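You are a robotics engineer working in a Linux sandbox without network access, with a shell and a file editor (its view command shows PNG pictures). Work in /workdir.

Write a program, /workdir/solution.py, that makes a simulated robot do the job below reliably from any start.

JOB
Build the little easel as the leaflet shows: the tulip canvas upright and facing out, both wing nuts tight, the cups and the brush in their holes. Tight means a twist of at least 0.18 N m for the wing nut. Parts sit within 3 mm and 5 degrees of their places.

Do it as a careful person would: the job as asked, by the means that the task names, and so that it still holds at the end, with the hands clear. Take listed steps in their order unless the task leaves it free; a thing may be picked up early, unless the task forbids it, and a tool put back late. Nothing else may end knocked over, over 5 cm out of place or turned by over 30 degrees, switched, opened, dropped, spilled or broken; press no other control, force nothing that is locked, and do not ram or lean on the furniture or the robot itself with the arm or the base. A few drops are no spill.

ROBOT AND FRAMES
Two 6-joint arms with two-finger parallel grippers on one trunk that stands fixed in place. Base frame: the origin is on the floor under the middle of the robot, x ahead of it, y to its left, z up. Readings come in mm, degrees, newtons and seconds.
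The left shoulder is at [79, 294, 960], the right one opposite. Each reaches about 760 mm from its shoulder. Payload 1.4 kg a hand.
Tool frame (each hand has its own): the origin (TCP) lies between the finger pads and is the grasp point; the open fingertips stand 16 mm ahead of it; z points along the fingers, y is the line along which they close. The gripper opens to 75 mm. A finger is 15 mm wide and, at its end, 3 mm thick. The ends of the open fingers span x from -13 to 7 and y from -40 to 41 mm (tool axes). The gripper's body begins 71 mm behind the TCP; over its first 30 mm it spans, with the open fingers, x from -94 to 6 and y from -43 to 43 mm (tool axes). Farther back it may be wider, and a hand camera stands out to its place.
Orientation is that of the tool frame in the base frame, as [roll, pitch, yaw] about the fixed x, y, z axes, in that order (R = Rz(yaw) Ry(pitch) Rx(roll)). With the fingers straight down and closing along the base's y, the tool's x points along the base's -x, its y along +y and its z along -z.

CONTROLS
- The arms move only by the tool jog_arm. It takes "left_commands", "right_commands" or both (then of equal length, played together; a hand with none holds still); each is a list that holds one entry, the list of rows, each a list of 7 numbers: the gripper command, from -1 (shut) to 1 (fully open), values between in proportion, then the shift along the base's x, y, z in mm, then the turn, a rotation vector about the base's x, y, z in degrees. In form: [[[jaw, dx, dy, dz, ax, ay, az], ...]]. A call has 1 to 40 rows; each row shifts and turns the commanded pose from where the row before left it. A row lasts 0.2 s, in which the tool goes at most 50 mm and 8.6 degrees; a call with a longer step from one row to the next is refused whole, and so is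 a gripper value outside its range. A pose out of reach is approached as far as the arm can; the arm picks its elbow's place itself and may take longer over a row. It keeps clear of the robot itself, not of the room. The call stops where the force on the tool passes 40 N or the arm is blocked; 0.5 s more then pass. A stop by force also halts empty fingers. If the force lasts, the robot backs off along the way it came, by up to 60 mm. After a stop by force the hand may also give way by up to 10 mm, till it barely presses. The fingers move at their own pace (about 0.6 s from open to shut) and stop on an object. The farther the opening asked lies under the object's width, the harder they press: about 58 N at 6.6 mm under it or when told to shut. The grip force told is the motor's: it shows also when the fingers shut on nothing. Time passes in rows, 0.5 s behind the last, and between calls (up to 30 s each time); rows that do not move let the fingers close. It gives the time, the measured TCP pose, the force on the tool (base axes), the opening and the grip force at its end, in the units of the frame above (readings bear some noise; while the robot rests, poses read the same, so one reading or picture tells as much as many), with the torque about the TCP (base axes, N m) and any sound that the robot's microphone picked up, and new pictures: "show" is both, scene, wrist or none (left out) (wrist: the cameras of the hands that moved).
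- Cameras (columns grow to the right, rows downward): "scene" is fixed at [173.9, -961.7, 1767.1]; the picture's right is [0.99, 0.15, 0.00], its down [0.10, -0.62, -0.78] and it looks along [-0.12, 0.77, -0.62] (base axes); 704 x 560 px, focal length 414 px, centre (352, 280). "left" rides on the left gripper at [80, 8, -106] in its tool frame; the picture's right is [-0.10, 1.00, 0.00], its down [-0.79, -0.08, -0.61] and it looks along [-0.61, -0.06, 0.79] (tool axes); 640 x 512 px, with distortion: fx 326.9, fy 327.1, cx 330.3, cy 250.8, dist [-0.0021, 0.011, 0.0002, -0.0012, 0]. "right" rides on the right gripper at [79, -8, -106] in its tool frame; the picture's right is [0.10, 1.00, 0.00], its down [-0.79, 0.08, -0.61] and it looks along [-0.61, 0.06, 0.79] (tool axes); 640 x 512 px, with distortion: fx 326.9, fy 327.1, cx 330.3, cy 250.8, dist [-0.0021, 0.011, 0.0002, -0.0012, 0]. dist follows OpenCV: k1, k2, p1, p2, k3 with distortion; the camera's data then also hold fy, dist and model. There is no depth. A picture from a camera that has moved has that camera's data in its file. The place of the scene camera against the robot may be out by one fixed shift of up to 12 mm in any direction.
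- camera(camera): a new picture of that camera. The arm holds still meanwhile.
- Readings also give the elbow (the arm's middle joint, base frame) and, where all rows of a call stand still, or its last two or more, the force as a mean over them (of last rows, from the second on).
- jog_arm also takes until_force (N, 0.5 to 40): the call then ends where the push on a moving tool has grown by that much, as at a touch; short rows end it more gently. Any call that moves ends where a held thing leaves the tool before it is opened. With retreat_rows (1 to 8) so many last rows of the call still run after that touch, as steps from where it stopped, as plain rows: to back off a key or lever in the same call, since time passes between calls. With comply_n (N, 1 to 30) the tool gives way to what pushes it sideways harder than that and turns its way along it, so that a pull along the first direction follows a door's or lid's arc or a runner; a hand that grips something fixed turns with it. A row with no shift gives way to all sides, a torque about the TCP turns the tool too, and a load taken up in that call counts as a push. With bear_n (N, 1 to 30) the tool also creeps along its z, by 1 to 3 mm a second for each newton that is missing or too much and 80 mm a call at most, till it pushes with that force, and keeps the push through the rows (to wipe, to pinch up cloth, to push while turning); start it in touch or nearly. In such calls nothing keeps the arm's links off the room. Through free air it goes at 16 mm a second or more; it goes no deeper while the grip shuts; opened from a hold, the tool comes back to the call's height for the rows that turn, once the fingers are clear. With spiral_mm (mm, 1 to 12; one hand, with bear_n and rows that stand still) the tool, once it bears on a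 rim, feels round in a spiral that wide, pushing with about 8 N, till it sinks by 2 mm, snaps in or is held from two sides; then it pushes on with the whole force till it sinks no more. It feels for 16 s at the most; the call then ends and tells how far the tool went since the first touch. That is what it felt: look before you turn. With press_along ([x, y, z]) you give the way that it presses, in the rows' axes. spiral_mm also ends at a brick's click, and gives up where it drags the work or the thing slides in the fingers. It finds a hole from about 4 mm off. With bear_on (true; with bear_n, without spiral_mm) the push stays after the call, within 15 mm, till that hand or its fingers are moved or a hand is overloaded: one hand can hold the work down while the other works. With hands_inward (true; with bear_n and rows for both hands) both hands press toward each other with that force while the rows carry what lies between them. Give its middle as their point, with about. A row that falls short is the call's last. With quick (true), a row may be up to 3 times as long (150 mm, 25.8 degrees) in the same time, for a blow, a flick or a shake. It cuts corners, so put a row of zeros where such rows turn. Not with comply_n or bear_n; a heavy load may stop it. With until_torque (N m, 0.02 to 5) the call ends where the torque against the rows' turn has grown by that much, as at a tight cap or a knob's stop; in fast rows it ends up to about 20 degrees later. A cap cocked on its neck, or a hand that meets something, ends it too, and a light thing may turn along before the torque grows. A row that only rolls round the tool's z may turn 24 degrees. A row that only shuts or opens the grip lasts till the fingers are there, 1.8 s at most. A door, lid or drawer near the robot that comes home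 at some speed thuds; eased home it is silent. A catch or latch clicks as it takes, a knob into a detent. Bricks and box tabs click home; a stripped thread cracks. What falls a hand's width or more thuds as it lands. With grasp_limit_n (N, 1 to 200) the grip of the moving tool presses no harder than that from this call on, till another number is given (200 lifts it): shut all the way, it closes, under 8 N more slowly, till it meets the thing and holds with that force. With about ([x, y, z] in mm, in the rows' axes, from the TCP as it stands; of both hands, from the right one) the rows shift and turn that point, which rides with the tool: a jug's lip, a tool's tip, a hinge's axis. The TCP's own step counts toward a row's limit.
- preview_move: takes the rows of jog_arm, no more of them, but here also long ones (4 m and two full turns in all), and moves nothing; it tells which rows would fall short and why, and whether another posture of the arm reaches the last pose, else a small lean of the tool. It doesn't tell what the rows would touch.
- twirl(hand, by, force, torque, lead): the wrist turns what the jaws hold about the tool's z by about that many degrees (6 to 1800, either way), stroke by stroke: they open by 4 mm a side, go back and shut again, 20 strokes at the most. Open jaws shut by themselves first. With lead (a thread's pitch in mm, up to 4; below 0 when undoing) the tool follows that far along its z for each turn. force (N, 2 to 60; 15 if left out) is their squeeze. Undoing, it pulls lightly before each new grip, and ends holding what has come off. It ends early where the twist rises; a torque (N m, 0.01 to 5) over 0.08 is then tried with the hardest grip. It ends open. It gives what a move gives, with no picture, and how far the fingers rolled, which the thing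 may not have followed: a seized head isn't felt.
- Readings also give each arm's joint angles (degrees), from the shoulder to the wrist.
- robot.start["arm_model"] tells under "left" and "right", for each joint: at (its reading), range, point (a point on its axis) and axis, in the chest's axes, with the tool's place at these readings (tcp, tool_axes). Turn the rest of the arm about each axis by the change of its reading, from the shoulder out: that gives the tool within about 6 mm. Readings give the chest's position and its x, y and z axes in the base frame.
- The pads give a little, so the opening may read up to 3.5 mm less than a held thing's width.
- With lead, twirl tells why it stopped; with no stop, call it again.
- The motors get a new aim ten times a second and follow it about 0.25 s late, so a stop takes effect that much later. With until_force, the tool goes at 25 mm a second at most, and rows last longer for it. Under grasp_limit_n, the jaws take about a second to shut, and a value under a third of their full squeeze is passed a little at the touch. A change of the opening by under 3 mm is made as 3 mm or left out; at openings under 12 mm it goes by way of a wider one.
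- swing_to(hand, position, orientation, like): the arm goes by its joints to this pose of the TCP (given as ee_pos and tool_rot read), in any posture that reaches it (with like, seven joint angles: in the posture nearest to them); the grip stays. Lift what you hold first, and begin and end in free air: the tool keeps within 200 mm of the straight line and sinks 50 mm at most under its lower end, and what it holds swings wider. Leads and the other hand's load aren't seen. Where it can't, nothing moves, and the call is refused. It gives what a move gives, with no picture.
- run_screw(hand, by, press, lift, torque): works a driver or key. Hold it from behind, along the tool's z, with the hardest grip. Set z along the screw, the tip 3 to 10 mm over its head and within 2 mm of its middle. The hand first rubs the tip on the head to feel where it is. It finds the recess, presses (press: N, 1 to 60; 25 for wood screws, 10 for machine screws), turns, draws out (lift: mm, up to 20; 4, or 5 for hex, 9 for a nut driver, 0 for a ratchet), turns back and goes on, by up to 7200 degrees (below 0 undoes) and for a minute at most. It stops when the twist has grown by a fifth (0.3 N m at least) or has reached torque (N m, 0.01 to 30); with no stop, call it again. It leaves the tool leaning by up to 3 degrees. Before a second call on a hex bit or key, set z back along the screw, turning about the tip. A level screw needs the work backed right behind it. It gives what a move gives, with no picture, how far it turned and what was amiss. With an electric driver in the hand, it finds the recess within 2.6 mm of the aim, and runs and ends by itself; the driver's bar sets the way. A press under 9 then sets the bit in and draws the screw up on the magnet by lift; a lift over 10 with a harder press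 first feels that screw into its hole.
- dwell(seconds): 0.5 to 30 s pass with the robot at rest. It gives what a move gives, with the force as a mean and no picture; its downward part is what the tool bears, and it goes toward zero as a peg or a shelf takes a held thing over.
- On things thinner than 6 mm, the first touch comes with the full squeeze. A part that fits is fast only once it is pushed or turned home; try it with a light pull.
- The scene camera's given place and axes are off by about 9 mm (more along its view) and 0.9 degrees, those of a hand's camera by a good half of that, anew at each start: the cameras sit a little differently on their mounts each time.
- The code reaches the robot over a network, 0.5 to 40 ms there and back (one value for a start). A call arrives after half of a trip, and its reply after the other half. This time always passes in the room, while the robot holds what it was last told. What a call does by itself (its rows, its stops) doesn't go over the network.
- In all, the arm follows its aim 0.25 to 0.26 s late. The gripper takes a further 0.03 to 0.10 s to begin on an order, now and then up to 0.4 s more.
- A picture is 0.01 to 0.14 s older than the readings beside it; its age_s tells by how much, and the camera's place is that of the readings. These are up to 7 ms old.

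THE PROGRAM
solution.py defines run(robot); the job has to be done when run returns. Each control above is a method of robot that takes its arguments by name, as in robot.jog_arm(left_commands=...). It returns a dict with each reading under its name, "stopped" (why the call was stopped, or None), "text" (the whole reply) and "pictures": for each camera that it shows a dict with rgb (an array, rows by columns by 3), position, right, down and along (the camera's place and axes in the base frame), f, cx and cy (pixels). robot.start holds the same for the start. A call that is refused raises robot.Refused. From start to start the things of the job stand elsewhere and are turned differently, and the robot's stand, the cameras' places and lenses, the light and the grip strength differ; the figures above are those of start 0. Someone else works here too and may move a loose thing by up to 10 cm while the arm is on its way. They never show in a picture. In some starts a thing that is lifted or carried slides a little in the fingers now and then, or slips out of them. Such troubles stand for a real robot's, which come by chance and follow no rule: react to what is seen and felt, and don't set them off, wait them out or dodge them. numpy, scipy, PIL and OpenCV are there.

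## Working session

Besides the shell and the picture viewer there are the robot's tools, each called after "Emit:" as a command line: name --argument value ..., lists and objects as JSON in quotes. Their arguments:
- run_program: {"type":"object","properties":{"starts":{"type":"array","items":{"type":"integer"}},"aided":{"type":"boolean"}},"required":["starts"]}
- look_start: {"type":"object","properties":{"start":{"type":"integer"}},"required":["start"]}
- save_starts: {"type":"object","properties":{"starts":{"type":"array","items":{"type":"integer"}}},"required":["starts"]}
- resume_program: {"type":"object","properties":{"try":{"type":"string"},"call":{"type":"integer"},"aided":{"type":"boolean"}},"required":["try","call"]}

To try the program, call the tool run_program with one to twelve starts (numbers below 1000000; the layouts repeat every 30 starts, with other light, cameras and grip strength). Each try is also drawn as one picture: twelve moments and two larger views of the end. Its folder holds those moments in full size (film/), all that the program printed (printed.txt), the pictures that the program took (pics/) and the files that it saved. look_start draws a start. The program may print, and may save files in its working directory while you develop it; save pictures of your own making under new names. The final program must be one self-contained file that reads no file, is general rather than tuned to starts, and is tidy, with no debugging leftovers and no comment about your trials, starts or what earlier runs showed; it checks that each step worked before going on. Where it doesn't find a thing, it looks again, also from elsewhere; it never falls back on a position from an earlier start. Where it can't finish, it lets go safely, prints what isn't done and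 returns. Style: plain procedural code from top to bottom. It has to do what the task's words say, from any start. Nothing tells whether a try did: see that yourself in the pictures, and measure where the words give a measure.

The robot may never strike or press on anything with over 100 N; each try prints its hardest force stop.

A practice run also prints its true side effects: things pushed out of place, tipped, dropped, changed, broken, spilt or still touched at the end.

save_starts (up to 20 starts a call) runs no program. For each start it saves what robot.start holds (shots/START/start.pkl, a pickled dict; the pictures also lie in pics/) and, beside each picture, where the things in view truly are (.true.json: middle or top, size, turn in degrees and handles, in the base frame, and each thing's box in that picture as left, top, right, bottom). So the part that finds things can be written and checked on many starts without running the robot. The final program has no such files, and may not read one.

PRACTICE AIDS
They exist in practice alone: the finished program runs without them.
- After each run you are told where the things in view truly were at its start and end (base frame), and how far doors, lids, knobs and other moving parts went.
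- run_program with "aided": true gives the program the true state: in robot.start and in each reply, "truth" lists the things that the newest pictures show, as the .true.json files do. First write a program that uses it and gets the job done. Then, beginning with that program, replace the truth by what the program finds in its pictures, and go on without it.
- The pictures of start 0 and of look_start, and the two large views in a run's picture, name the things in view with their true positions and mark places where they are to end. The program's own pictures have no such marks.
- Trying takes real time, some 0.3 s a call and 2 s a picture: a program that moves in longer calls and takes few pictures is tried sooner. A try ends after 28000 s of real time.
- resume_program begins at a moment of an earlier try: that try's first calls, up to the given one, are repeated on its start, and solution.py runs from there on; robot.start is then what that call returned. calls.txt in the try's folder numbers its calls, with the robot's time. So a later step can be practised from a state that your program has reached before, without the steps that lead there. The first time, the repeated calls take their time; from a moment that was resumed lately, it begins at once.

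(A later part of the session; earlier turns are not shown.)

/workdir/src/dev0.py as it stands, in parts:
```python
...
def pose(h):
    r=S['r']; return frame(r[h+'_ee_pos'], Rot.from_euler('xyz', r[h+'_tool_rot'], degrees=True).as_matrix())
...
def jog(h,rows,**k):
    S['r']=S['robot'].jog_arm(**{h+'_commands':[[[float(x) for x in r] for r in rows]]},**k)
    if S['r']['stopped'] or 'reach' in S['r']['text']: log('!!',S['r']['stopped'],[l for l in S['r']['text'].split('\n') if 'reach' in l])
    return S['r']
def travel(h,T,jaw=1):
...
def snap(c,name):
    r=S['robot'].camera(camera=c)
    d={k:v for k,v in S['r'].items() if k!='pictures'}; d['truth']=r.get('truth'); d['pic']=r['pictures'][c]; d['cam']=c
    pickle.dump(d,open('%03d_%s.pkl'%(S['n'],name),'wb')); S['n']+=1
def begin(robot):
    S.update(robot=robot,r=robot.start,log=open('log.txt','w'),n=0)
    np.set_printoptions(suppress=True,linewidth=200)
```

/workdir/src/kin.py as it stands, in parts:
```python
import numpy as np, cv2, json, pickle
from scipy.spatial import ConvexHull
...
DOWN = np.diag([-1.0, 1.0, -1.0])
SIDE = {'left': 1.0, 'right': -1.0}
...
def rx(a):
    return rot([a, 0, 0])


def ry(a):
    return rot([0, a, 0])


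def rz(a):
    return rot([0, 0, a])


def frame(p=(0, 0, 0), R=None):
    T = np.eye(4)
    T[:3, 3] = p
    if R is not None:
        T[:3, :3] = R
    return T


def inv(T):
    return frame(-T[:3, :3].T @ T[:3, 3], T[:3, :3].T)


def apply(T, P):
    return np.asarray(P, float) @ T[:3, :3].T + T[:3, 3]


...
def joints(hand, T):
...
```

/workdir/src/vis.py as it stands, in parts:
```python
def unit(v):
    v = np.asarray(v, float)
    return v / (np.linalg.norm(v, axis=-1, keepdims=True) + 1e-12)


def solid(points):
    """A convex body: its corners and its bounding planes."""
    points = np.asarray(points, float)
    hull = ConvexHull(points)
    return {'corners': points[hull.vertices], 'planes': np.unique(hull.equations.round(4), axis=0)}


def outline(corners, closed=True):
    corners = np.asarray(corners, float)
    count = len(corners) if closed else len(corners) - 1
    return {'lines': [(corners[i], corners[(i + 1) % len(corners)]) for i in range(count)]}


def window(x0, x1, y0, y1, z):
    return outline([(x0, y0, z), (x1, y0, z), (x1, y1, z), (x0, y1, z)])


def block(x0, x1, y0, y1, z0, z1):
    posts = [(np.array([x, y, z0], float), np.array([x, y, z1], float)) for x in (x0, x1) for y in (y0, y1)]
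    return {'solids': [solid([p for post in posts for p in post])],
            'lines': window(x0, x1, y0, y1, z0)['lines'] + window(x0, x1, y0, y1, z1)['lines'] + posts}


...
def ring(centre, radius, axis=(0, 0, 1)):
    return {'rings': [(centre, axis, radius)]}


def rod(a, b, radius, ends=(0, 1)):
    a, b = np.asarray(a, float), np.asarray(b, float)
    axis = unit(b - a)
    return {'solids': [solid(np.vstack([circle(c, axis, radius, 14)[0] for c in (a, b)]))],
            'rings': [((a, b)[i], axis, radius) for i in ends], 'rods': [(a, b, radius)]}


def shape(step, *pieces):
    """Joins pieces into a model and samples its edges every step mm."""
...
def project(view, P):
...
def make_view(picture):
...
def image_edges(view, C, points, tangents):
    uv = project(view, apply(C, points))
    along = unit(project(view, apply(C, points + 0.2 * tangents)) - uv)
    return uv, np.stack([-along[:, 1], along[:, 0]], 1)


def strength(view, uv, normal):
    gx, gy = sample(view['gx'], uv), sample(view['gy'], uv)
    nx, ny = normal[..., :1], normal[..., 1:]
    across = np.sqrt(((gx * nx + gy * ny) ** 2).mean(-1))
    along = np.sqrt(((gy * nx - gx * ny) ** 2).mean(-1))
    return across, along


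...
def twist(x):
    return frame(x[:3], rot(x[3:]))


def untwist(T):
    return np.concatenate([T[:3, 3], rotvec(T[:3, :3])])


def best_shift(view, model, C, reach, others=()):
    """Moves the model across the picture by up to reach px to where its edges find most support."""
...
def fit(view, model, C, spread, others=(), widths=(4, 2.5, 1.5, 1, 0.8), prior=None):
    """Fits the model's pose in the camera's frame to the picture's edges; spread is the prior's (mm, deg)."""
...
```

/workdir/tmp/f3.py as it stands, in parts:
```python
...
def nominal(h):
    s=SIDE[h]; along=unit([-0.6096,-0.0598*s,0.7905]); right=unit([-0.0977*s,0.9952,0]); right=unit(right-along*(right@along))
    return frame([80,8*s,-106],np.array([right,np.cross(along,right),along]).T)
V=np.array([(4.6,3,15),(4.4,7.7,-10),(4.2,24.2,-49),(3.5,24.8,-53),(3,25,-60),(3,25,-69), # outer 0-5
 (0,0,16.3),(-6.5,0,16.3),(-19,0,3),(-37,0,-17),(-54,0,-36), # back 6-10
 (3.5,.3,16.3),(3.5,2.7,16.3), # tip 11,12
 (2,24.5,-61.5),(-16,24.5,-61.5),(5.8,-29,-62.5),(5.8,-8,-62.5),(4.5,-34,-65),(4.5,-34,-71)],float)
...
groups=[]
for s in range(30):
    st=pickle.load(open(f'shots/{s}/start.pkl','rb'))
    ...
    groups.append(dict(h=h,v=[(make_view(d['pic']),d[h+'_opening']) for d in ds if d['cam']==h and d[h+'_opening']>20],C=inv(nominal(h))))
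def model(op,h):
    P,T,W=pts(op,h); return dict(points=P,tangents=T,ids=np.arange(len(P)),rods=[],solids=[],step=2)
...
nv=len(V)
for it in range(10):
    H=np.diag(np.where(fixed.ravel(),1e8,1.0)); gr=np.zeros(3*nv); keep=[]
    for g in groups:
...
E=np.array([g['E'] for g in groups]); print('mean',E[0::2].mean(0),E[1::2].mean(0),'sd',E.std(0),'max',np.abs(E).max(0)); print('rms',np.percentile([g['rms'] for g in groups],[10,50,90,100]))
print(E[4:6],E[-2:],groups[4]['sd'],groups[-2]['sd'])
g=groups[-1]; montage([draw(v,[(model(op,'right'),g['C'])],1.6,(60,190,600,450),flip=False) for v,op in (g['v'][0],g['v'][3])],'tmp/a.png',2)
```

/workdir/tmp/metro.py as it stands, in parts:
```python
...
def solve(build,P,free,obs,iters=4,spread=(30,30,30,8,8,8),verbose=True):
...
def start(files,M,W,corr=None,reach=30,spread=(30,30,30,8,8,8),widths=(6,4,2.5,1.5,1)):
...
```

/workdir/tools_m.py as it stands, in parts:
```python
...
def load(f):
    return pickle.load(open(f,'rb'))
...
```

View /workdir/tmp/a.png

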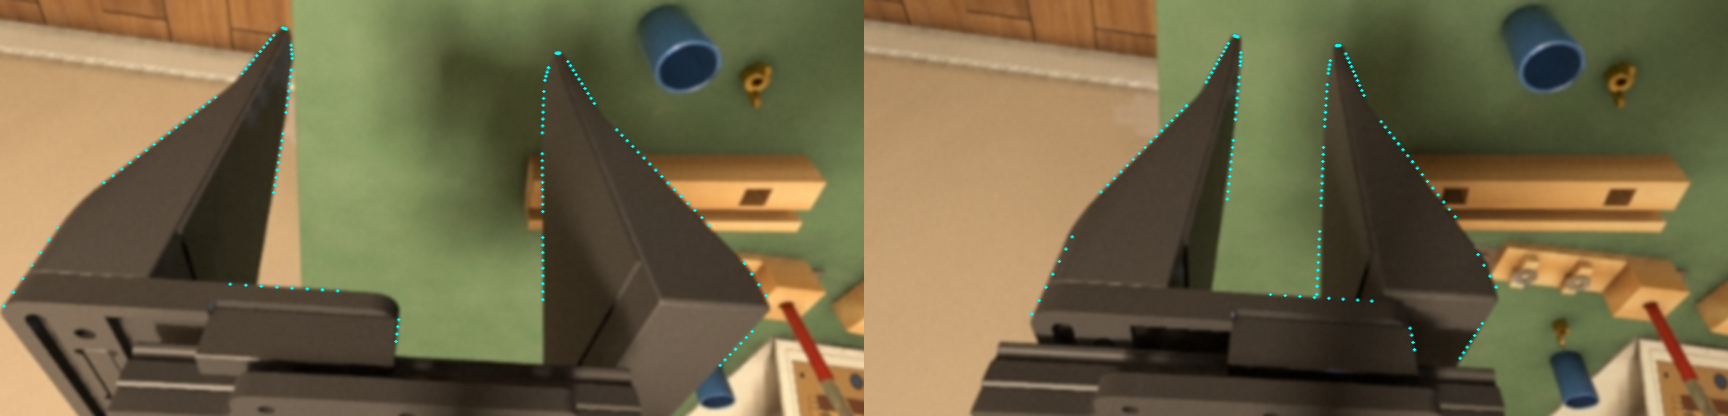

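```bash
cd /workdir; cat > src/t1.py <<'EOF'
def run(robot):
    begin(robot)
    b=[t for t in robot.start['truth'] if t['name']=='easel base'][0]
    c=np.array(b['centre'])+[0,0,13]
    pickle.dump(robot.start['truth'],open('truth.pk','wb'))
    rng=np.random.default_rng(int(c[0]))
    for h in SIDE: travel(h,frame([220,SIDE[h]*420,960],DOWN))
    for h in SIDE:
        for jaw in (1,0.35,-0.2,-0.65):
            jog(h,[[jaw,0,0,0,0,0,0]]*4); snap(h,'jaw')
        n=0
        while n<14:
            R=rz(rng.uniform(-110,110)-SIDE[h]*35)@ry(-rng.uniform(-5,60))@rx(rng.uniform(-15,15))@DOWN
            T=frame(c+[rng.uniform(-40,20),rng.uniform(-50,50),0]-R@[rng.uniform(-10,30),0,rng.uniform(60,220)],R)
            cam=apply(T,[85,0,-106])
            if joints(h,T)[1]<5 or T[2,3]<(905 if abs(T[1,3]-c[1])>90 else 830) or cam[2]<900 or T[0,3]<220 or T[0,3]>c[0]+20: continue
            if pose(h)[2,3]<900: jog(h,[[1,0,0,20,0,0,0]]*3)
            if T[2,3]<900: travel(h,frame(T[:3,3]+[0,0,50],R))
            travel(h,T); jog(h,[[1,0,0,0,0,0,0]]); snap(h,'cal'); n+=1
        travel(h,frame([220,SIDE[h]*420,960],DOWN))
EOF
cat src/kin.py src/dev0.py src/t1.py > solution.py
```

```text
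(no output)
```

Emit:
run_program --starts '[0,3,7,11,12,15]' --aided true

```text
start 0: the program ran to its end; ended at 146 s after 126 calls; force stops 0; side effects: none; picture: runs/009_start0/film.png
truly, at the start (base frame, mm): easel base middle [482.0, 7.0, 753.0], turned -89.0 degrees; canvas ledge middle [475.0, -245.0, 753.0], turned -88.0 degrees; tulip canvas middle [575.0, 260.0, 790.0], turned -90.0 degrees; canvas clamp middle [490.0, 239.0, 746.0], turned 73.0 degrees; easel crossbar middle [344.0, -123.0, 746.0], turned -68.0 degrees; red paintbrush middle [565.0, -180.0, 809.0], turned -90.0 degrees; easel upright middle [405.0, 288.0, 748.0], turned 90.0 degrees; ledge peg middle [503.0, 370.0, 747.0], turned 92.0 degrees; washer middle [565.0, -235.0, 757.0], turned -90.0 degrees; dipper cup middle [622.0, 44.0, 761.0], turned -170.0 degrees; easel upright middle [333.0, 310.0, 748.0], turned 87.0 degrees; ledge peg middle [616.0, -47.0, 747.0], turned 160.0 degrees; washer middle [565.0, -280.0, 757.0], turned -90.0 degrees; dipper cup middle [301.0, -260.0, 761.0], turned 176.0 degrees; wing nut middle [303.0, 11.0, 748.0], turned 142.0 degrees; wing nut middle [633.0, -249.0, 748.0], turned -74.0 degrees
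truly, at the end (base frame, mm): easel base middle [482.0, 7.0, 753.0], turned -89.0 degrees; canvas ledge middle [475.0, -245.0, 753.0], turned -88.0 degrees; tulip canvas middle [575.0, 260.0, 790.0], turned -90.0 degrees; canvas clamp middle [490.0, 239.0, 746.0], turned 73.0 degrees; easel crossbar middle [344.0, -123.0, 746.0], turned -68.0 degrees; red paintbrush middle [565.0, -180.0, 809.0], turned -90.0 degrees; easel upright middle [405.0, 288.0, 748.0], turned 90.0 degrees; ledge peg middle [503.0, 370.0, 747.0], turned 92.0 degrees; washer middle [565.0, -235.0, 757.0], turned -90.0 degrees; dipper cup middle [622.0, 44.0, 761.0], turned -170.0 degrees; easel upright middle [333.0, 310.0, 748.0], turned 87.0 degrees; ledge peg middle [616.0, -47.0, 747.0], turned 160.0 degrees; washer middle [565.0, -280.0, 757.0], turned -90.0 degrees; dipper cup middle [301.0, -260.0, 761.0], turned 176.0 degrees; wing nut middle [303.0, 11.0, 748.0], turned 142.0 degrees; wing nut middle [633.0, -249.0, 748.0], turned -74.0 degrees

start 3: the program ran to its end; ended at 156 s after 136 calls; force stops 0; side effects: none; picture: runs/009_start3/film.png
truly, at the start (base frame, mm): easel base middle [443.0, -30.0, 753.0], turned -92.0 degrees; canvas ledge middle [437.0, -279.0, 753.0], turned 79.0 degrees; tulip canvas middle [525.0, 210.0, 790.0], turned -90.0 degrees; canvas clamp middle [593.0, 126.0, 746.0], turned 76.0 degrees; easel crossbar middle [580.0, -169.0, 746.0], turned -71.0 degrees; red paintbrush middle [515.0, -230.0, 809.0], turned -90.0 degrees; easel upright middle [347.0, 257.0, 748.0], turned 94.0 degrees; ledge peg middle [445.0, 149.0, 747.0], turned -40.0 degrees; washer middle [515.0, -285.0, 757.0], turned -90.0 degrees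; dipper cup middle [279.0, -216.0, 761.0], turned 87.0 degrees; easel upright middle [249.0, 245.0, 748.0], turned 89.0 degrees; ledge peg middle [596.0, -57.0, 747.0], turned -142.0 degrees; washer middle [515.0, -330.0, 757.0], turned -90.0 degrees; dipper cup middle [350.0, -314.0, 761.0], turned 113.0 degrees; wing nut middle [275.0, -273.0, 748.0], turned 11.0 degrees; wing nut middle [323.0, 77.0, 748.0], turned -180.0 degrees
truly, at the end (base frame, mm): easel base middle [443.0, -30.0, 753.0], turned -92.0 degrees; canvas ledge middle [437.0, -279.0, 753.0], turned 79.0 degrees; tulip canvas middle [525.0, 210.0, 790.0], turned -90.0 degrees; canvas clamp middle [593.0, 126.0, 746.0], turned 76.0 degrees; easel crossbar middle [580.0, -169.0, 746.0], turned -71.0 degrees; red paintbrush middle [515.0, -230.0, 809.0], turned -90.0 degrees; easel upright middle [347.0, 257.0, 748.0], turned 94.0 degrees; washer middle [515.0, -285.0, 757.0], turned -90.0 degrees; dipper cup middle [279.0, -216.0, 761.0], turned 87.0 degrees; easel upright middle [249.0, 245.0, 748.0], turned 89.0 degrees; ledge peg middle [596.0, -57.0, 747.0], turned -142.0 degrees; washer middle [515.0, -330.0, 757.0], turned -90.0 degrees; dipper cup middle [350.0, -314.0, 761.0], turned 113.0 degrees; wing nut middle [275.0, -273.0, 748.0], turned 11.0 degrees

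start 7: the program ran to its end; ended at 168 s after 133 calls; force stops 0; side effects: none; picture: runs/009_start7/film.png
truly, at the start (base frame, mm): easel base middle [464.0, 17.0, 753.0], turned -93.0 degrees; canvas ledge middle [448.0, -232.0, 753.0], turned -88.0 degrees; tulip canvas middle [525.0, 260.0, 790.0], turned -90.0 degrees; canvas clamp middle [447.0, 290.0, 746.0], turned -101.0 degrees; easel crossbar middle [378.0, -230.0, 746.0], turned -97.0 degrees; red paintbrush middle [515.0, -180.0, 809.0], turned -90.0 degrees; easel upright middle [363.0, 266.0, 748.0], turned 90.0 degrees; ledge peg middle [224.0, 92.0, 747.0], turned -125.0 degrees; washer middle [515.0, -235.0, 757.0], turned -90.0 degrees; dipper cup middle [327.0, -392.0, 761.0], turned -169.0 degrees; easel upright middle [243.0, 271.0, 748.0], turned 82.0 degrees; ledge peg middle [262.0, -147.0, 747.0], turned -157.0 degrees; washer middle [515.0, -280.0, 757.0], turned -90.0 degrees; dipper cup middle [391.0, -393.0, 761.0], turned 119.0 degrees; wing nut middle [322.0, -28.0, 748.0], turned 109.0 degrees; wing nut middle [310.0, -216.0, 748.0], turned -80.0 degrees
truly, at the end (base frame, mm): easel base middle [464.0, 17.0, 753.0], turned -93.0 degrees; canvas ledge middle [448.0, -232.0, 753.0], turned -88.0 degrees; tulip canvas middle [525.0, 260.0, 790.0], turned -90.0 degrees; canvas clamp middle [447.0, 290.0, 746.0], turned -101.0 degrees; easel crossbar middle [378.0, -230.0, 746.0], turned -97.0 degrees; red paintbrush middle [515.0, -180.0, 809.0], turned -90.0 degrees; easel upright middle [363.0, 266.0, 748.0], turned 90.0 degrees; washer middle [515.0, -235.0, 757.0], turned -90.0 degrees; dipper cup middle [327.0, -392.0, 761.0], turned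 -169.0 degrees; easel upright middle [243.0, 271.0, 748.0], turned 82.0 degrees; ledge peg middle [262.0, -147.0, 747.0], turned -157.0 degrees; washer middle [515.0, -280.0, 757.0], turned -90.0 degrees; dipper cup middle [391.0, -393.0, 761.0], turned 119.0 degrees; wing nut middle [322.0, -28.0, 748.0], turned 109.0 degrees; wing nut middle [310.0, -216.0, 748.0], turned -80.0 degrees

start 11: the program ran to its end; ended at 159 s after 130 calls; force stops 0; side effects: none; picture: runs/009_start11/film.png
truly, at the start (base frame, mm): easel base middle [390.0, 70.0, 753.0], turned -90.0 degrees; canvas ledge middle [377.0, -185.0, 753.0], turned -94.0 degrees; tulip canvas middle [475.0, 310.0, 790.0], turned -90.0 degrees; canvas clamp middle [386.0, 338.0, 746.0], turned -97.0 degrees; easel crossbar middle [529.0, 9.0, 746.0], turned -112.0 degrees; red paintbrush middle [465.0, -130.0, 809.0], turned -90.0 degrees; easel upright middle [294.0, 318.0, 748.0], turned 88.0 degrees; ledge peg middle [203.0, 190.0, 747.0], turned 90.0 degrees; washer middle [454.0, -183.0, 757.0], turned -93.0 degrees; dipper cup middle [272.0, -202.0, 761.0], turned 39.0 degrees; easel upright middle [200.0, 340.0, 748.0], turned 96.0 degrees; ledge peg middle [236.0, -38.0, 747.0], turned 107.0 degrees; washer middle [465.0, -230.0, 757.0], turned -90.0 degrees; dipper cup middle [205.0, -281.0, 761.0], turned -68.0 degrees; wing nut middle [273.0, 43.0, 748.0], turned -148.0 degrees; wing nut middle [538.0, 120.0, 748.0], turned 76.0 degrees
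truly, at the end (base frame, mm): easel base middle [391.0, 101.0, 753.0], turned -90.0 degrees; canvas ledge middle [377.0, -185.0, 753.0], turned -94.0 degrees; tulip canvas middle [475.0, 310.0, 790.0], turned -90.0 degrees; canvas clamp middle [386.0, 338.0, 746.0], turned -97.0 degrees; easel crossbar middle [529.0, 9.0, 746.0], turned -112.0 degrees; red paintbrush middle [465.0, -130.0, 809.0], turned -90.0 degrees; easel upright middle [294.0, 318.0, 748.0], turned 88.0 degrees; washer middle [454.0, -183.0, 757.0], turned -93.0 degrees; dipper cup middle [272.0, -202.0, 761.0], turned 39.0 degrees; easel upright middle [200.0, 340.0, 748.0], turned 96.0 degrees; washer middle [465.0, -230.0, 757.0], turned -90.0 degrees; dipper cup middle [205.0, -281.0, 761.0], turned -68.0 degrees; wing nut middle [273.0, 43.0, 748.0], turned -148.0 degrees; wing nut middle [538.0, 120.0, 748.0], turned 76.0 degrees

start 12: the program ran to its end; ended at 168 s after 134 calls; force stops 0; side effects: none; picture: runs/009_start12/film.png
truly, at the start (base frame, mm): easel base middle [442.0, 33.0, 753.0], turned -95.0 degrees; canvas ledge middle [453.0, -378.0, 753.0], turned -170.0 degrees; tulip canvas middle [525.0, 260.0, 790.0], turned -90.0 degrees; canvas clamp middle [425.0, 306.0, 746.0], turned -88.0 degrees; easel crossbar middle [387.0, -197.0, 746.0], turned -70.0 degrees; red paintbrush middle [515.0, -180.0, 809.0], turned -90.0 degrees; easel upright middle [355.0, 288.0, 748.0], turned 90.0 degrees; ledge peg middle [604.0, 104.0, 747.0], turned -9.0 degrees; washer middle [515.0, -235.0, 757.0], turned -90.0 degrees; dipper cup middle [224.0, -307.0, 761.0], turned 78.0 degrees; easel upright middle [259.0, 248.0, 748.0], turned 87.0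 degrees; ledge peg middle [593.0, -50.0, 747.0], turned 120.0 degrees; washer middle [515.0, -280.0, 757.0], turned -90.0 degrees; dipper cup middle [309.0, -138.0, 761.0], turned -17.0 degrees; wing nut middle [276.0, -245.0, 748.0], turned 26.0 degrees; wing nut middle [218.0, 48.0, 748.0], turned 23.0 degrees
truly, at the end (base frame, mm): easel base middle [442.0, 33.0, 753.0], turned -95.0 degrees; canvas ledge middle [453.0, -378.0, 753.0], turned -170.0 degrees; tulip canvas middle [525.0, 260.0, 790.0], turned -90.0 degrees; canvas clamp middle [425.0, 306.0, 746.0], turned -88.0 degrees; easel crossbar middle [387.0, -197.0, 746.0], turned -70.0 degrees; red paintbrush middle [515.0, -180.0, 809.0], turned -90.0 degrees; easel upright middle [355.0, 288.0, 748.0], turned 90.0 degrees; ledge peg middle [604.0, 104.0, 747.0], turned -9.0 degrees; washer middle [515.0, -235.0, 757.0], turned -90.0 degrees; dipper cup middle [224.0, -307.0, 761.0], turned 78.0 degrees; easel upright middle [259.0, 248.0, 748.0], turned 87.0 degrees; ledge peg middle [593.0, -50.0, 747.0], turned 120.0 degrees; washer middle [515.0, -280.0, 757.0], turned -90.0 degrees; dipper cup middle [309.0, -138.0, 761.0], turned -17.0 degrees; wing nut middle [276.0, -245.0, 748.0], turned 26.0 degrees; wing nut middle [218.0, 48.0, 748.0], turned 23.0 degrees

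start 15: the program ran to its end; ended at 169 s after 134 calls; force stops 0; side effects: none; picture: runs/009_start15/film.png
truly, at the start (base frame, mm): easel base middle [440.0, 120.0, 753.0], turned -90.0 degrees; canvas ledge middle [438.0, -138.0, 753.0], turned -96.0 degrees; tulip canvas middle [525.0, 360.0, 790.0], turned -90.0 degrees; canvas clamp middle [437.0, 377.0, 746.0], turned 87.0 degrees; easel crossbar middle [278.0, -228.0, 746.0], turned -152.0 degrees; red paintbrush middle [515.0, -80.0, 809.0], turned -90.0 degrees; easel upright middle [354.0, 381.0, 748.0], turned 94.0 degrees; ledge peg middle [288.0, 31.0, 747.0], turned 47.0 degrees; washer middle [515.0, -135.0, 757.0], turned -90.0 degrees; dipper cup middle [271.0, -116.0, 761.0], turned -108.0 degrees; easel upright middle [252.0, 355.0, 748.0], turned 73.0 degrees; ledge peg middle [569.0, 63.0, 747.0], turned 107.0 degrees; washer middle [515.0, -180.0, 757.0], turned -90.0 degrees; dipper cup middle [601.0, -222.0, 761.0], turned 170.0 degrees; wing nut middle [267.0, 120.0, 748.0], turned 157.0 degrees; wing nut middle [368.0, -312.0, 748.0], turned 39.0 degrees
truly, at the end (base frame, mm): easel base middle [440.0, 120.0, 753.0], turned -90.0 degrees; canvas ledge middle [438.0, -138.0, 753.0], turned -96.0 degrees; tulip canvas middle [525.0, 360.0, 790.0], turned -90.0 degrees; canvas clamp middle [437.0, 377.0, 746.0], turned 87.0 degrees; easel crossbar middle [278.0, -228.0, 746.0], turned -152.0 degrees; red paintbrush middle [515.0, -80.0, 809.0], turned -90.0 degrees; easel upright middle [354.0, 381.0, 748.0], turned 94.0 degrees; ledge peg middle [288.0, 31.0, 747.0], turned 47.0 degrees; washer middle [515.0, -135.0, 757.0], turned -90.0 degrees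; dipper cup middle [271.0, -116.0, 761.0], turned -108.0 degrees; easel upright middle [252.0, 355.0, 748.0], turned 73.0 degrees; ledge peg middle [569.0, 63.0, 747.0], turned 107.0 degrees; washer middle [515.0, -180.0, 757.0], turned -90.0 degrees; dipper cup middle [601.0, -222.0, 761.0], turned 170.0 degrees; wing nut middle [267.0, 120.0, 748.0], turned 157.0 degrees; wing nut middle [368.0, -312.0, 748.0], turned 39.0 degrees
```

```bash
cd /workdir; ls runs; df -h . | tail -1; du -sh runs
```

```text
003_start1
004_start2
005_start2
006_start2
007_start2
008_start2
009_start0
009_start11
009_start12
009_start15
009_start3
009_start7
/dev/vda        252G  2.0G   80G   3% /
502M	runs
```

```bash
cd /workdir; python3 - <<'EOF'
s=open('tmp/f3.py').read()
a=s.index("V=np.array"); b=s.index("def pts")
s=s[:a]+'''V=np.array([(5.2,2.5,15),(4.3,7.5,-10),(3.9,24.1,-47),(3.5,24.5,-53),(3,25,-60),(3,25,-69), # outer 0-5
 (0,0,16.3),(-6.5,0,15.5),(-13,0,8),(-19,0,1),(-28,0,-10),(-37,0,-21),(-48,0,-34), # back 6-12
 (3.5,.3,16.3),(3.5,2.7,16.3), # tip 13,14
 (2,23.3,-62.5),(-16,23.3,-62.5),(3.5,-29,-61.5),(3.5,-8,-61.5)],float)
fixed=np.zeros(V.shape,bool); fixed[6,:]=True; fixed[7,0]=True; fixed[:6,2]=True; fixed[8:13,2]=True; fixed[[13,14],1]=True; fixed[[13,14],2]=True; fixed[[15,16],0]=True; fixed[[17,18],1]=True; fixed[[17,18],0]=True
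SEG=[(s,a,b) for s in (-1,1) for a,b in ((0,1),(1,2),(6,7),(7,8),(8,9),(9,10),(10,11),(13,14))]+[(-1,11,12),(1,3,5),(-1,15,16),(1,17,18)]
'''+s[b:]
a=s.index("for s in range(30)"); b=s.index("def model")
s=s[:a]+'''for dd in ['008_start2']+['009_start%d'%k for k in (0,3,7,11,12,15)]:
  for h in SIDE:
    ds=[load(f) for f in sorted(glob.glob(f'runs/{dd}/*jaw.pkl'))]
    groups.append(dict(h=h,v=[(make_view(d['pic']),d[h+'_opening']) for d in ds if d['cam']==h and d[h+'_opening']>10],C=inv(nominal(h))))
for s in range(13,30):
    st=pickle.load(open(f'shots/{s}/start.pkl','rb'))
    for h in SIDE: groups.append(dict(h=h,v=[(make_view(st['pictures'][h]),75.)],C=inv(nominal(h))))
'''+s[b:]
s=s.replace("range(10)","range(14)").replace("g=groups[-1]","g=groups[3]").replace("print(E[4:6],E[-2:],groups[4]['sd'],groups[-2]['sd'])","print(np.c_[E[:14],[g['rms'] for g in groups[:14]]]); pickle.dump([inv(g['C']) for g in groups[:14]],open('tmp/mounts.pk','wb'))")
s=s.replace("H=np.diag(np.where(fixed.ravel(),1e8,1.0))","H=np.diag(np.where(fixed.ravel(),1e8,0.2))")
open('tmp/f4.py','w').write(s)
EOF
python3 tmp/f4.py
```

```text
[[3.93, 3.14, 15.0], [3.89, 7.55, -10.0], [4.09, 22.75, -47.0], [2.05, 24.78, -53.0], [3.0, 25.0, -60.0], [1.83, 24.95, -69.0], [0.0, 0.0, 16.3], [-6.5, 0.01, 17.15], [-15.19, -0.01, 8.0], [-21.44, 0.11, 1.0], [-31.56, 0.84, -10.0], [-41.42, 1.49, -21.0], [-52.89, 2.22, -34.0], [4.02, 0.3, 16.3], [4.5, 2.7, 16.3], [2.0, 24.93, -60.57], [-16.0, 24.77, -60.66], [3.5, -29.0, -61.87], [3.5, -8.0, -61.83]]
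mean [ 0.76  0.6   0.73  0.05  0.1  -0.12] [ 0.93  1.19  4.09 -0.03  0.04  0.03] sd [3.2  2.92 6.37 0.34 0.26 0.29] max [ 6.83  7.87 14.79  0.74  0.68  0.63]
rms [0.14 0.19 0.23 0.51]
[[-0.76 -4.24 -1.89 -0.71 -0.02 -0.06  0.26]
 [ 3.49  0.38 -4.67 -0.43 -0.05 -0.47  0.2 ]
 [ 2.38  0.03 -3.5   0.23  0.24  0.3   0.21]
 [ 2.85  0.8   0.79  0.24 -0.55  0.36  0.17]
 [-6.33  0.41  4.73  0.58  0.27  0.14  0.12]
 [ 3.54  1.35 -4.29  0.25 -0.07  0.23  0.21]
 [ 5.94  6.16  6.61  0.69  0.68 -0.01  0.2 ]
 [-5.72  2.44  2.78  0.2  -0.18 -0.28  0.23]
 [-5.79 -2.35 -6.29 -0.03  0.18 -0.31  0.16]
 [ 0.94  0.24  5.95 -0.27 -0.09  0.15  0.15]
 [ 0.12  1.93 -7.06  0.46 -0.06 -0.25  0.21]
 [ 0.17 -2.66  6.32  0.14  0.07 -0.11  0.2 ]
 [ 3.21 -3.87 -1.46  0.23 -0.11 -0.63  0.23]
 [ 2.6   1.31  2.15  0.09 -0.23  0.4   0.15]]
```

```bash
cd /workdir; cat > src/models.py <<'EOF'


def mount(hand):
    """The hand camera's nominal pose in the tool frame."""
    s = SIDE[hand]
    along, right = unit([-0.6096, -0.0598 * s, 0.7905]), unit([-0.0977 * s, 0.9952, 0])
    right = unit(right - along * (right @ along))
    return frame([80, 8 * s, -106], np.array([right, np.cross(along, right), along]).T)


def finger_edges(hand, opening):
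    """The fingers' outline as the hand's own camera sees it."""
    both = [[(5.4, 3.14, 14), (5.4, 7.55, -11), (5.6, 22.75, -48)], [(5.5, 0.3, 15.3), (6, 2.7, 15.3)],
            [(1.5, 0, 15.3), (-5, 0, 16.15), (-13.7, 0, 7), (-19.9, 0.1, 0), (-30.1, 0.85, -11), (-39.9, 1.5, -22)]]
    one = [[(-39.9, 1.5, -22), (-51.4, 2.2, -35)], [(3.5, 24.93, -61.6), (-14.5, 24.8, -61.7)]]
    other = [[(3.55, 24.8, -54), (3.3, 24.95, -70)], [(5, -29, -62.85), (5, -8, -62.85)]]
    return shape(2.5, *[outline((np.array(line) + [0, opening / 2, 0]) * [1, s * SIDE[hand], 1], False)
                        for s, lines in ((-1, both + one), (1, both + other)) for line in lines])


@functools.lru_cache(200)
def gripper(opening):
    """The hand as convex bodies in the tool frame."""
    levels = [(16, -5, 3), (-11, -30, 7.6), (-35, -51.5, 17.5), (-48, -66, 23), (-62, -94, 25), (-76, -94, 25)]
    solids = []
    for s in (-1, 1):
        for pair in zip(levels, levels[1:]):
            solids.append(solid([(x, s * (opening / 2 + y), z) for z, back, thick in pair for x in (back, 5.6) for y in (0, thick)]))
    solids += block(-94, 6, -44, 44, -100, -62.5)['solids'] + block(-90, -12, -32, 32, -200, -100)['solids']
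    return {'solids': solids}


POSTS = (-55.0, 55.0)
BASE = shape(4, block(-125, 125, -80, 80, -23, 0), *[window(x - 6.25, x + 6.25, 28.75, 41.25, 0) for x in POSTS],
             ring((-45, -50, 0), 17.5), ring((45, -50, 0), 17.5), ring((103, -48, 0), 5.55))
UPRIGHT = shape(2, block(-5.7, 5.7, -5.8, 5.8, -18, 0), block(-7.7, 7.7, -23.7, 23.7, 0.2, 7.6), block(-7.8, 7.8, -7.8, 7.8, 0.2, 159.9),
                rod((0, 0, 160), (0, 0, 183), 2.7, ()), ring((0, -7.85, 22), 3.7, (0, 1, 0)), ring((0, 7.85, 22), 3.7, (0, 1, 0)))
PEG = shape(1.2, block(-6.8, 6.8, -21.9, 0, -6.8, 6.8), rod((0, 0, 0), (0, 20, 0), 2.8, (1,)))
LEDGE = shape(3, block(-94.9, 94.9, -12, 15.1, 0.3, 25.8), block(-94.9, 94.9, -35.6, -25.4, 0.3, 25.8),
              {'solids': block(-94.9, 94.9, -35, 15, 0.3, 13)['solids']}, window(-94.9, 94.9, -25.4, -12, 13),
              *[window(x - 8.55, x + 8.55, -8.55, 8.55, 25.8) for x in POSTS])
CLAMP = shape(3, block(-71.9, 71.9, -42.6, 13.5, 0.3, 11.8), *[window(x - 8.7, x + 8.7, -8.7, 8.7, 11.8) for x in POSTS])
CROSSBAR = shape(3, block(-71.9, 71.9, -10.9, 10.9, 0.5, 11.8), *[ring((x, 0, 11.8), 3.64) for x in POSTS])
EOF
sed -i 's/^import numpy as np, cv2, json, pickle/import functools\nimport numpy as np, cv2, json, pickle/' src/kin.py
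cat >> src/vis.py <<'EOF'


def cover(view, model, C, grow=0, mask=None):
    """The picture's pixels that the model's bodies cover."""
    mask = np.zeros(view['blocked'].shape, np.uint8) if mask is None else mask
    own = np.zeros_like(mask)
    for body in model['solids']:
        P = apply(C, body['corners'])
        if P[:, 2].min() > 5:
            uv = np.clip(project(view, P), -2000, 2500)
            cv2.fillConvexPoly(own, cv2.convexHull(np.round(uv * 4).astype(np.int32)), 1, shift=2)
    if grow:
        kernel = cv2.getStructuringElement(cv2.MORPH_ELLIPSE, (2 * abs(grow) + 1,) * 2)
        own = cv2.dilate(own, kernel) if grow > 0 else cv2.erode(own, kernel)
    return mask | own


def fit_views(items, C, spread, widths=(3, 2, 1.5, 1, 0.8)):
    """Fits one pose to several (view, model) pairs."""
    prior, hold = C, np.diag(1 / np.square(spread))
    for width in widths:
        results = [fit(view, model, C, spread, widths=(width,)) for view, model in items]
        info = sum(r['info'] for r in results)
        pull = sum((r['info'] + hold) @ untwist(inv(C) @ r['C']) for r in results)
        C = C @ twist(np.linalg.solve(info + hold, pull - hold @ untwist(inv(prior) @ C)))
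    return C, np.mean([r['support'] for r in results])


def find_mount(hand, views):
    """Where the hand's camera truly sits, from the fingers' outline at several openings."""
    C = inv(mount(hand))
    across, deep = np.arange(-11, 11.1, 1.0), np.arange(-21, 21.1, 1.5)
    shifts = np.stack(np.meshgrid(across, across, deep), -1).reshape(-1, 3)
    items = [(view, finger_edges(hand, view['opening'])) for view in views]
    score = 0
    for view, model in items:
        points, tangents = model['points'][::4], model['tangents'][::4]
        normal = image_edges(view, C, points, tangents)[1]
        a, b = strength(view, project(view, apply(C, points) + shifts[:, None]), normal)
        score = score + np.clip(a - b, 0, 0.15).mean(1)
    C, support = fit_views(items, frame(shifts[score.argmax()]) @ C, [3, 3, 3, 0.5, 0.5, 0.5])
    return inv(C), support
EOF
cat > tmp/k1.py <<'EOF'
exec(open('/workdir/dev.py').read())
import time
out={}
for k in (0,3,7,11,12,15):
  dd=f'runs/009_start{k}'; b=[t for t in load(dd+'/truth.pk') if t['name']=='easel base'][0]
  for h in SIDE:
    def V(d):
        v=make_view(d['pic']); v['opening']=d[h+'_opening']; return v
    ds=[load(f) for f in sorted(glob.glob(dd+'/*jaw.pkl'))]
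    t=time.time(); X,sup=find_mount(h,[V(d) for d in ds if d['cam']==h][:3]); print(k,h,untwist(inv(mount(h))@X),round(sup,2),round(time.time()-t,1))
    rows=[]; corr=np.zeros(6)
    for f in sorted(glob.glob(dd+'/*cal.pkl')):
        d=load(f)
        if d['cam']!=h: continue
        tb=[t for t in d['truth'] if t['name']=='easel base']
        if not tb: continue
        W=frame(np.array(tb[0]['centre'])+[0,0,13],rz(tb[0]['yaw']))
        v=V(d); v['blocked']=cover(v,gripper(75),inv(X),4)
        T=frame(d[h+'_ee_pos'], Rot.from_euler('xyz', d[h+'_tool_rot'], degrees=True).as_matrix())
        best=None
        for tr in range(8):
            C=inv(T@twist(np.r_[0,0,0,np.random.randn(3)*3*(tr>0)])@X)@W
            C=best_shift(v,BASE,C,45); r=fit(v,BASE,C,[30,30,30,8,8,8],widths=(8,6,4,2.5,1.5,1,.8))
            if best is None or r['support']>best['support']: best=r
            if best['support']>.93: break
        if best['support']>.85 and best['count']>120: rows.append(dict(T=T,C=best['C'],info=best['info'],W=W,f=f,force=d[h+'_force']))
    out[k,h]=(X,rows); print(len(rows))
pickle.dump(out,open('tmp/cal.pk','wb'))
EOF
python3 tmp/k1.py | paste - -
```

```text
0 left [ 2.15 -0.58 -5.23  0.2   0.26  0.26] 0.94 0.3	14
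0 right [ 2.8   0.18 -0.92  0.21 -0.48  0.34] 0.91 0.2	14
3 left [-6.5  -0.25  3.    0.53  0.28  0.14] 0.97 0.2	14
3 right [ 3.63  0.72 -6.03  0.21 -0.05  0.22] 0.9 0.3	14
7 left [ 5.93  5.53  4.9   0.65  0.62 -0.01] 0.95 0.2	14
7 right [-5.73  1.84  1.06  0.18 -0.12 -0.28] 0.91 0.3	14
11 left [-5.95 -2.98 -8.03 -0.06  0.18 -0.3 ] 0.96 0.3	14
11 right [ 0.97 -0.32  4.21 -0.27 -0.05  0.15] 0.96 0.2	14
12 left [-0.06  1.24 -8.78  0.4  -0.05 -0.26] 0.92 0.3	13
12 right [ 0.27 -3.29  4.58  0.11  0.1  -0.1 ] 0.94 0.3	14
15 left [ 3.06 -4.58 -3.19  0.16 -0.11 -0.64] 0.92 0.3	13
15 right [ 2.65  0.67  0.4   0.05 -0.2   0.39] 0.94 0.3	13
```

```bash
cd /workdir && ls && wc -l src/*.py && cat src/kin.py src/dev0.py
```

```text
dev.py
pics
runs
shots
solution.py
src
start0
tmp
tools_m.py
   28 src/dev0.py
   81 src/kin.py
   43 src/models.py
   20 src/t1.py
  263 src/vis.py
  435 total
import functools
import numpy as np, cv2, json, pickle
from scipy.spatial import ConvexHull
from scipy.spatial.transform import Rotation as Rot

GAMMA = 2.2
DOWN = np.diag([-1.0, 1.0, -1.0])
SIDE = {'left': 1.0, 'right': -1.0}
Q_LOW = np.array([-148.0, -88.0, 2.0, -88.0, 2.0, -118.0])
Q_HIGH = np.array([173.0, 118.0, 175.0, 88.0, 178.0, 118.0])


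def rot(v):
    return cv2.Rodrigues(np.radians(np.asarray(v, float)))[0]


def rotvec(R):
    return Rot.from_matrix(R).as_rotvec(degrees=True)


def rx(a):
    return rot([a, 0, 0])


def ry(a):
    return rot([0, a, 0])


def rz(a):
    return rot([0, 0, a])


def frame(p=(0, 0, 0), R=None):
    T = np.eye(4)
    T[:3, 3] = p
    if R is not None:
        T[:3, :3] = R
    return T


def inv(T):
    return frame(-T[:3, :3].T @ T[:3, 3], T[:3, :3].T)


def apply(T, P):
    return np.asarray(P, float) @ T[:3, :3].T + T[:3, 3]


def forward(hand, q):
    s = SIDE[hand]
    R = rz(-s * q[0])
    p = np.array([60, 300 * s, 960.0]) + R @ [20, 0, 0]
    R = R @ ry(q[1])
    p = p + R @ [0, 0, 264]
    R = R @ ry(q[2] - 90)
    p = p + R @ [245, 0, 60]
    R = R @ ry(q[3] - 90)
    p = p + R @ [0, 0, -74]
    R = R @ rx(s * (q[4] - 90)) @ rz(s * q[5])
    return frame(p + R @ [-44, 0, -166.3], R @ DOWN)


def joints(hand, T):
    s = SIDE[hand]
    w = apply(T, [-44, 0, -166.3]) - [60, 300 * s, 960]
    head = np.degrees(np.arctan2(w[1], w[0]))
    M = rz(-head) @ T[:3, :3] @ DOWN
    pitch = np.arctan2(M[0, 2], M[2, 2])
    side = np.degrees(np.arcsin(np.clip(-M[1, 2], -1, 1)))
    roll = np.degrees(np.arctan2(M[1, 0], M[1, 1]))
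    r = np.hypot(w[0], w[1]) - 20 + 74 * np.sin(pitch)
    z = w[2] + 74 * np.cos(pitch)
    d = np.hypot(r, z)
    fore = np.hypot(245, 60)
    c = (d * d - 264 ** 2 - fore ** 2) / (2 * 264 * fore)
    bend = np.arccos(np.clip(c, -1, 1))
    q2 = np.degrees(np.arctan2(r, z) - np.arctan2(fore * np.sin(bend), 264 + fore * np.cos(bend)))
    q3 = np.degrees(bend + np.arctan2(60, 245))
    q = np.array([-s * head, q2, q3, np.degrees(pitch) + 180 - q2 - q3, 90 + s * side, s * roll])
    slack = min((q - Q_LOW).min(), (Q_HIGH - q).min(), (500 - d) * 0.5)
    return q, slack
S={}
def pose(h):
    r=S['r']; return frame(r[h+'_ee_pos'], Rot.from_euler('xyz', r[h+'_tool_rot'], degrees=True).as_matrix())
def log(*a):
    print(*a,file=S['log']); S['log'].flush()
def jog(h,rows,**k):
    S['r']=S['robot'].jog_arm(**{h+'_commands':[[[float(x) for x in r] for r in rows]]},**k)
    if S['r']['stopped'] or 'reach' in S['r']['text']: log('!!',S['r']['stopped'],[l for l in S['r']['text'].split('\n') if 'reach' in l])
    return S['r']
def travel(h,T,jaw=1):
    T0=pose(h); q0,_=joints(h,T0); q1,sl=joints(h,T)
    if sl<0: log('unreachable',T[:3,3],q1.round(0),sl); return False
    n=int(max(np.abs(q1-q0).max()/6,np.linalg.norm(T[:3,3]-T0[:3,3])/30))+1
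    while True:
        Ts=[T0]+[forward(h,q0+(q1-q0)*(i+1)/n) for i in range(n)]
        rows=[[jaw,*(b[:3,3]-a[:3,3]),*rotvec(b[:3,:3]@a[:3,:3].T)] for a,b in zip(Ts,Ts[1:])]
        if max(np.linalg.norm(r[1:4]) for r in rows)<45 and max(np.linalg.norm(r[4:]) for r in rows)<8: break
        n+=1
    for i in range(0,n,40): jog(h,rows[i:i+40])
    E=pose(h); log('travel',h,T[:3,3].round(1),'err',(E[:3,3]-T[:3,3]).round(1),rotvec(E[:3,:3]@T[:3,:3].T).round(1),q1.round(0))
    return True
def snap(c,name):
    r=S['robot'].camera(camera=c)
    d={k:v for k,v in S['r'].items() if k!='pictures'}; d['truth']=r.get('truth'); d['pic']=r['pictures'][c]; d['cam']=c
    pickle.dump(d,open('%03d_%s.pkl'%(S['n'],name),'wb')); S['n']+=1
def begin(robot):
    S.update(robot=robot,r=robot.start,log=open('log.txt','w'),n=0)
    np.set_printoptions(suppress=True,linewidth=200)
```

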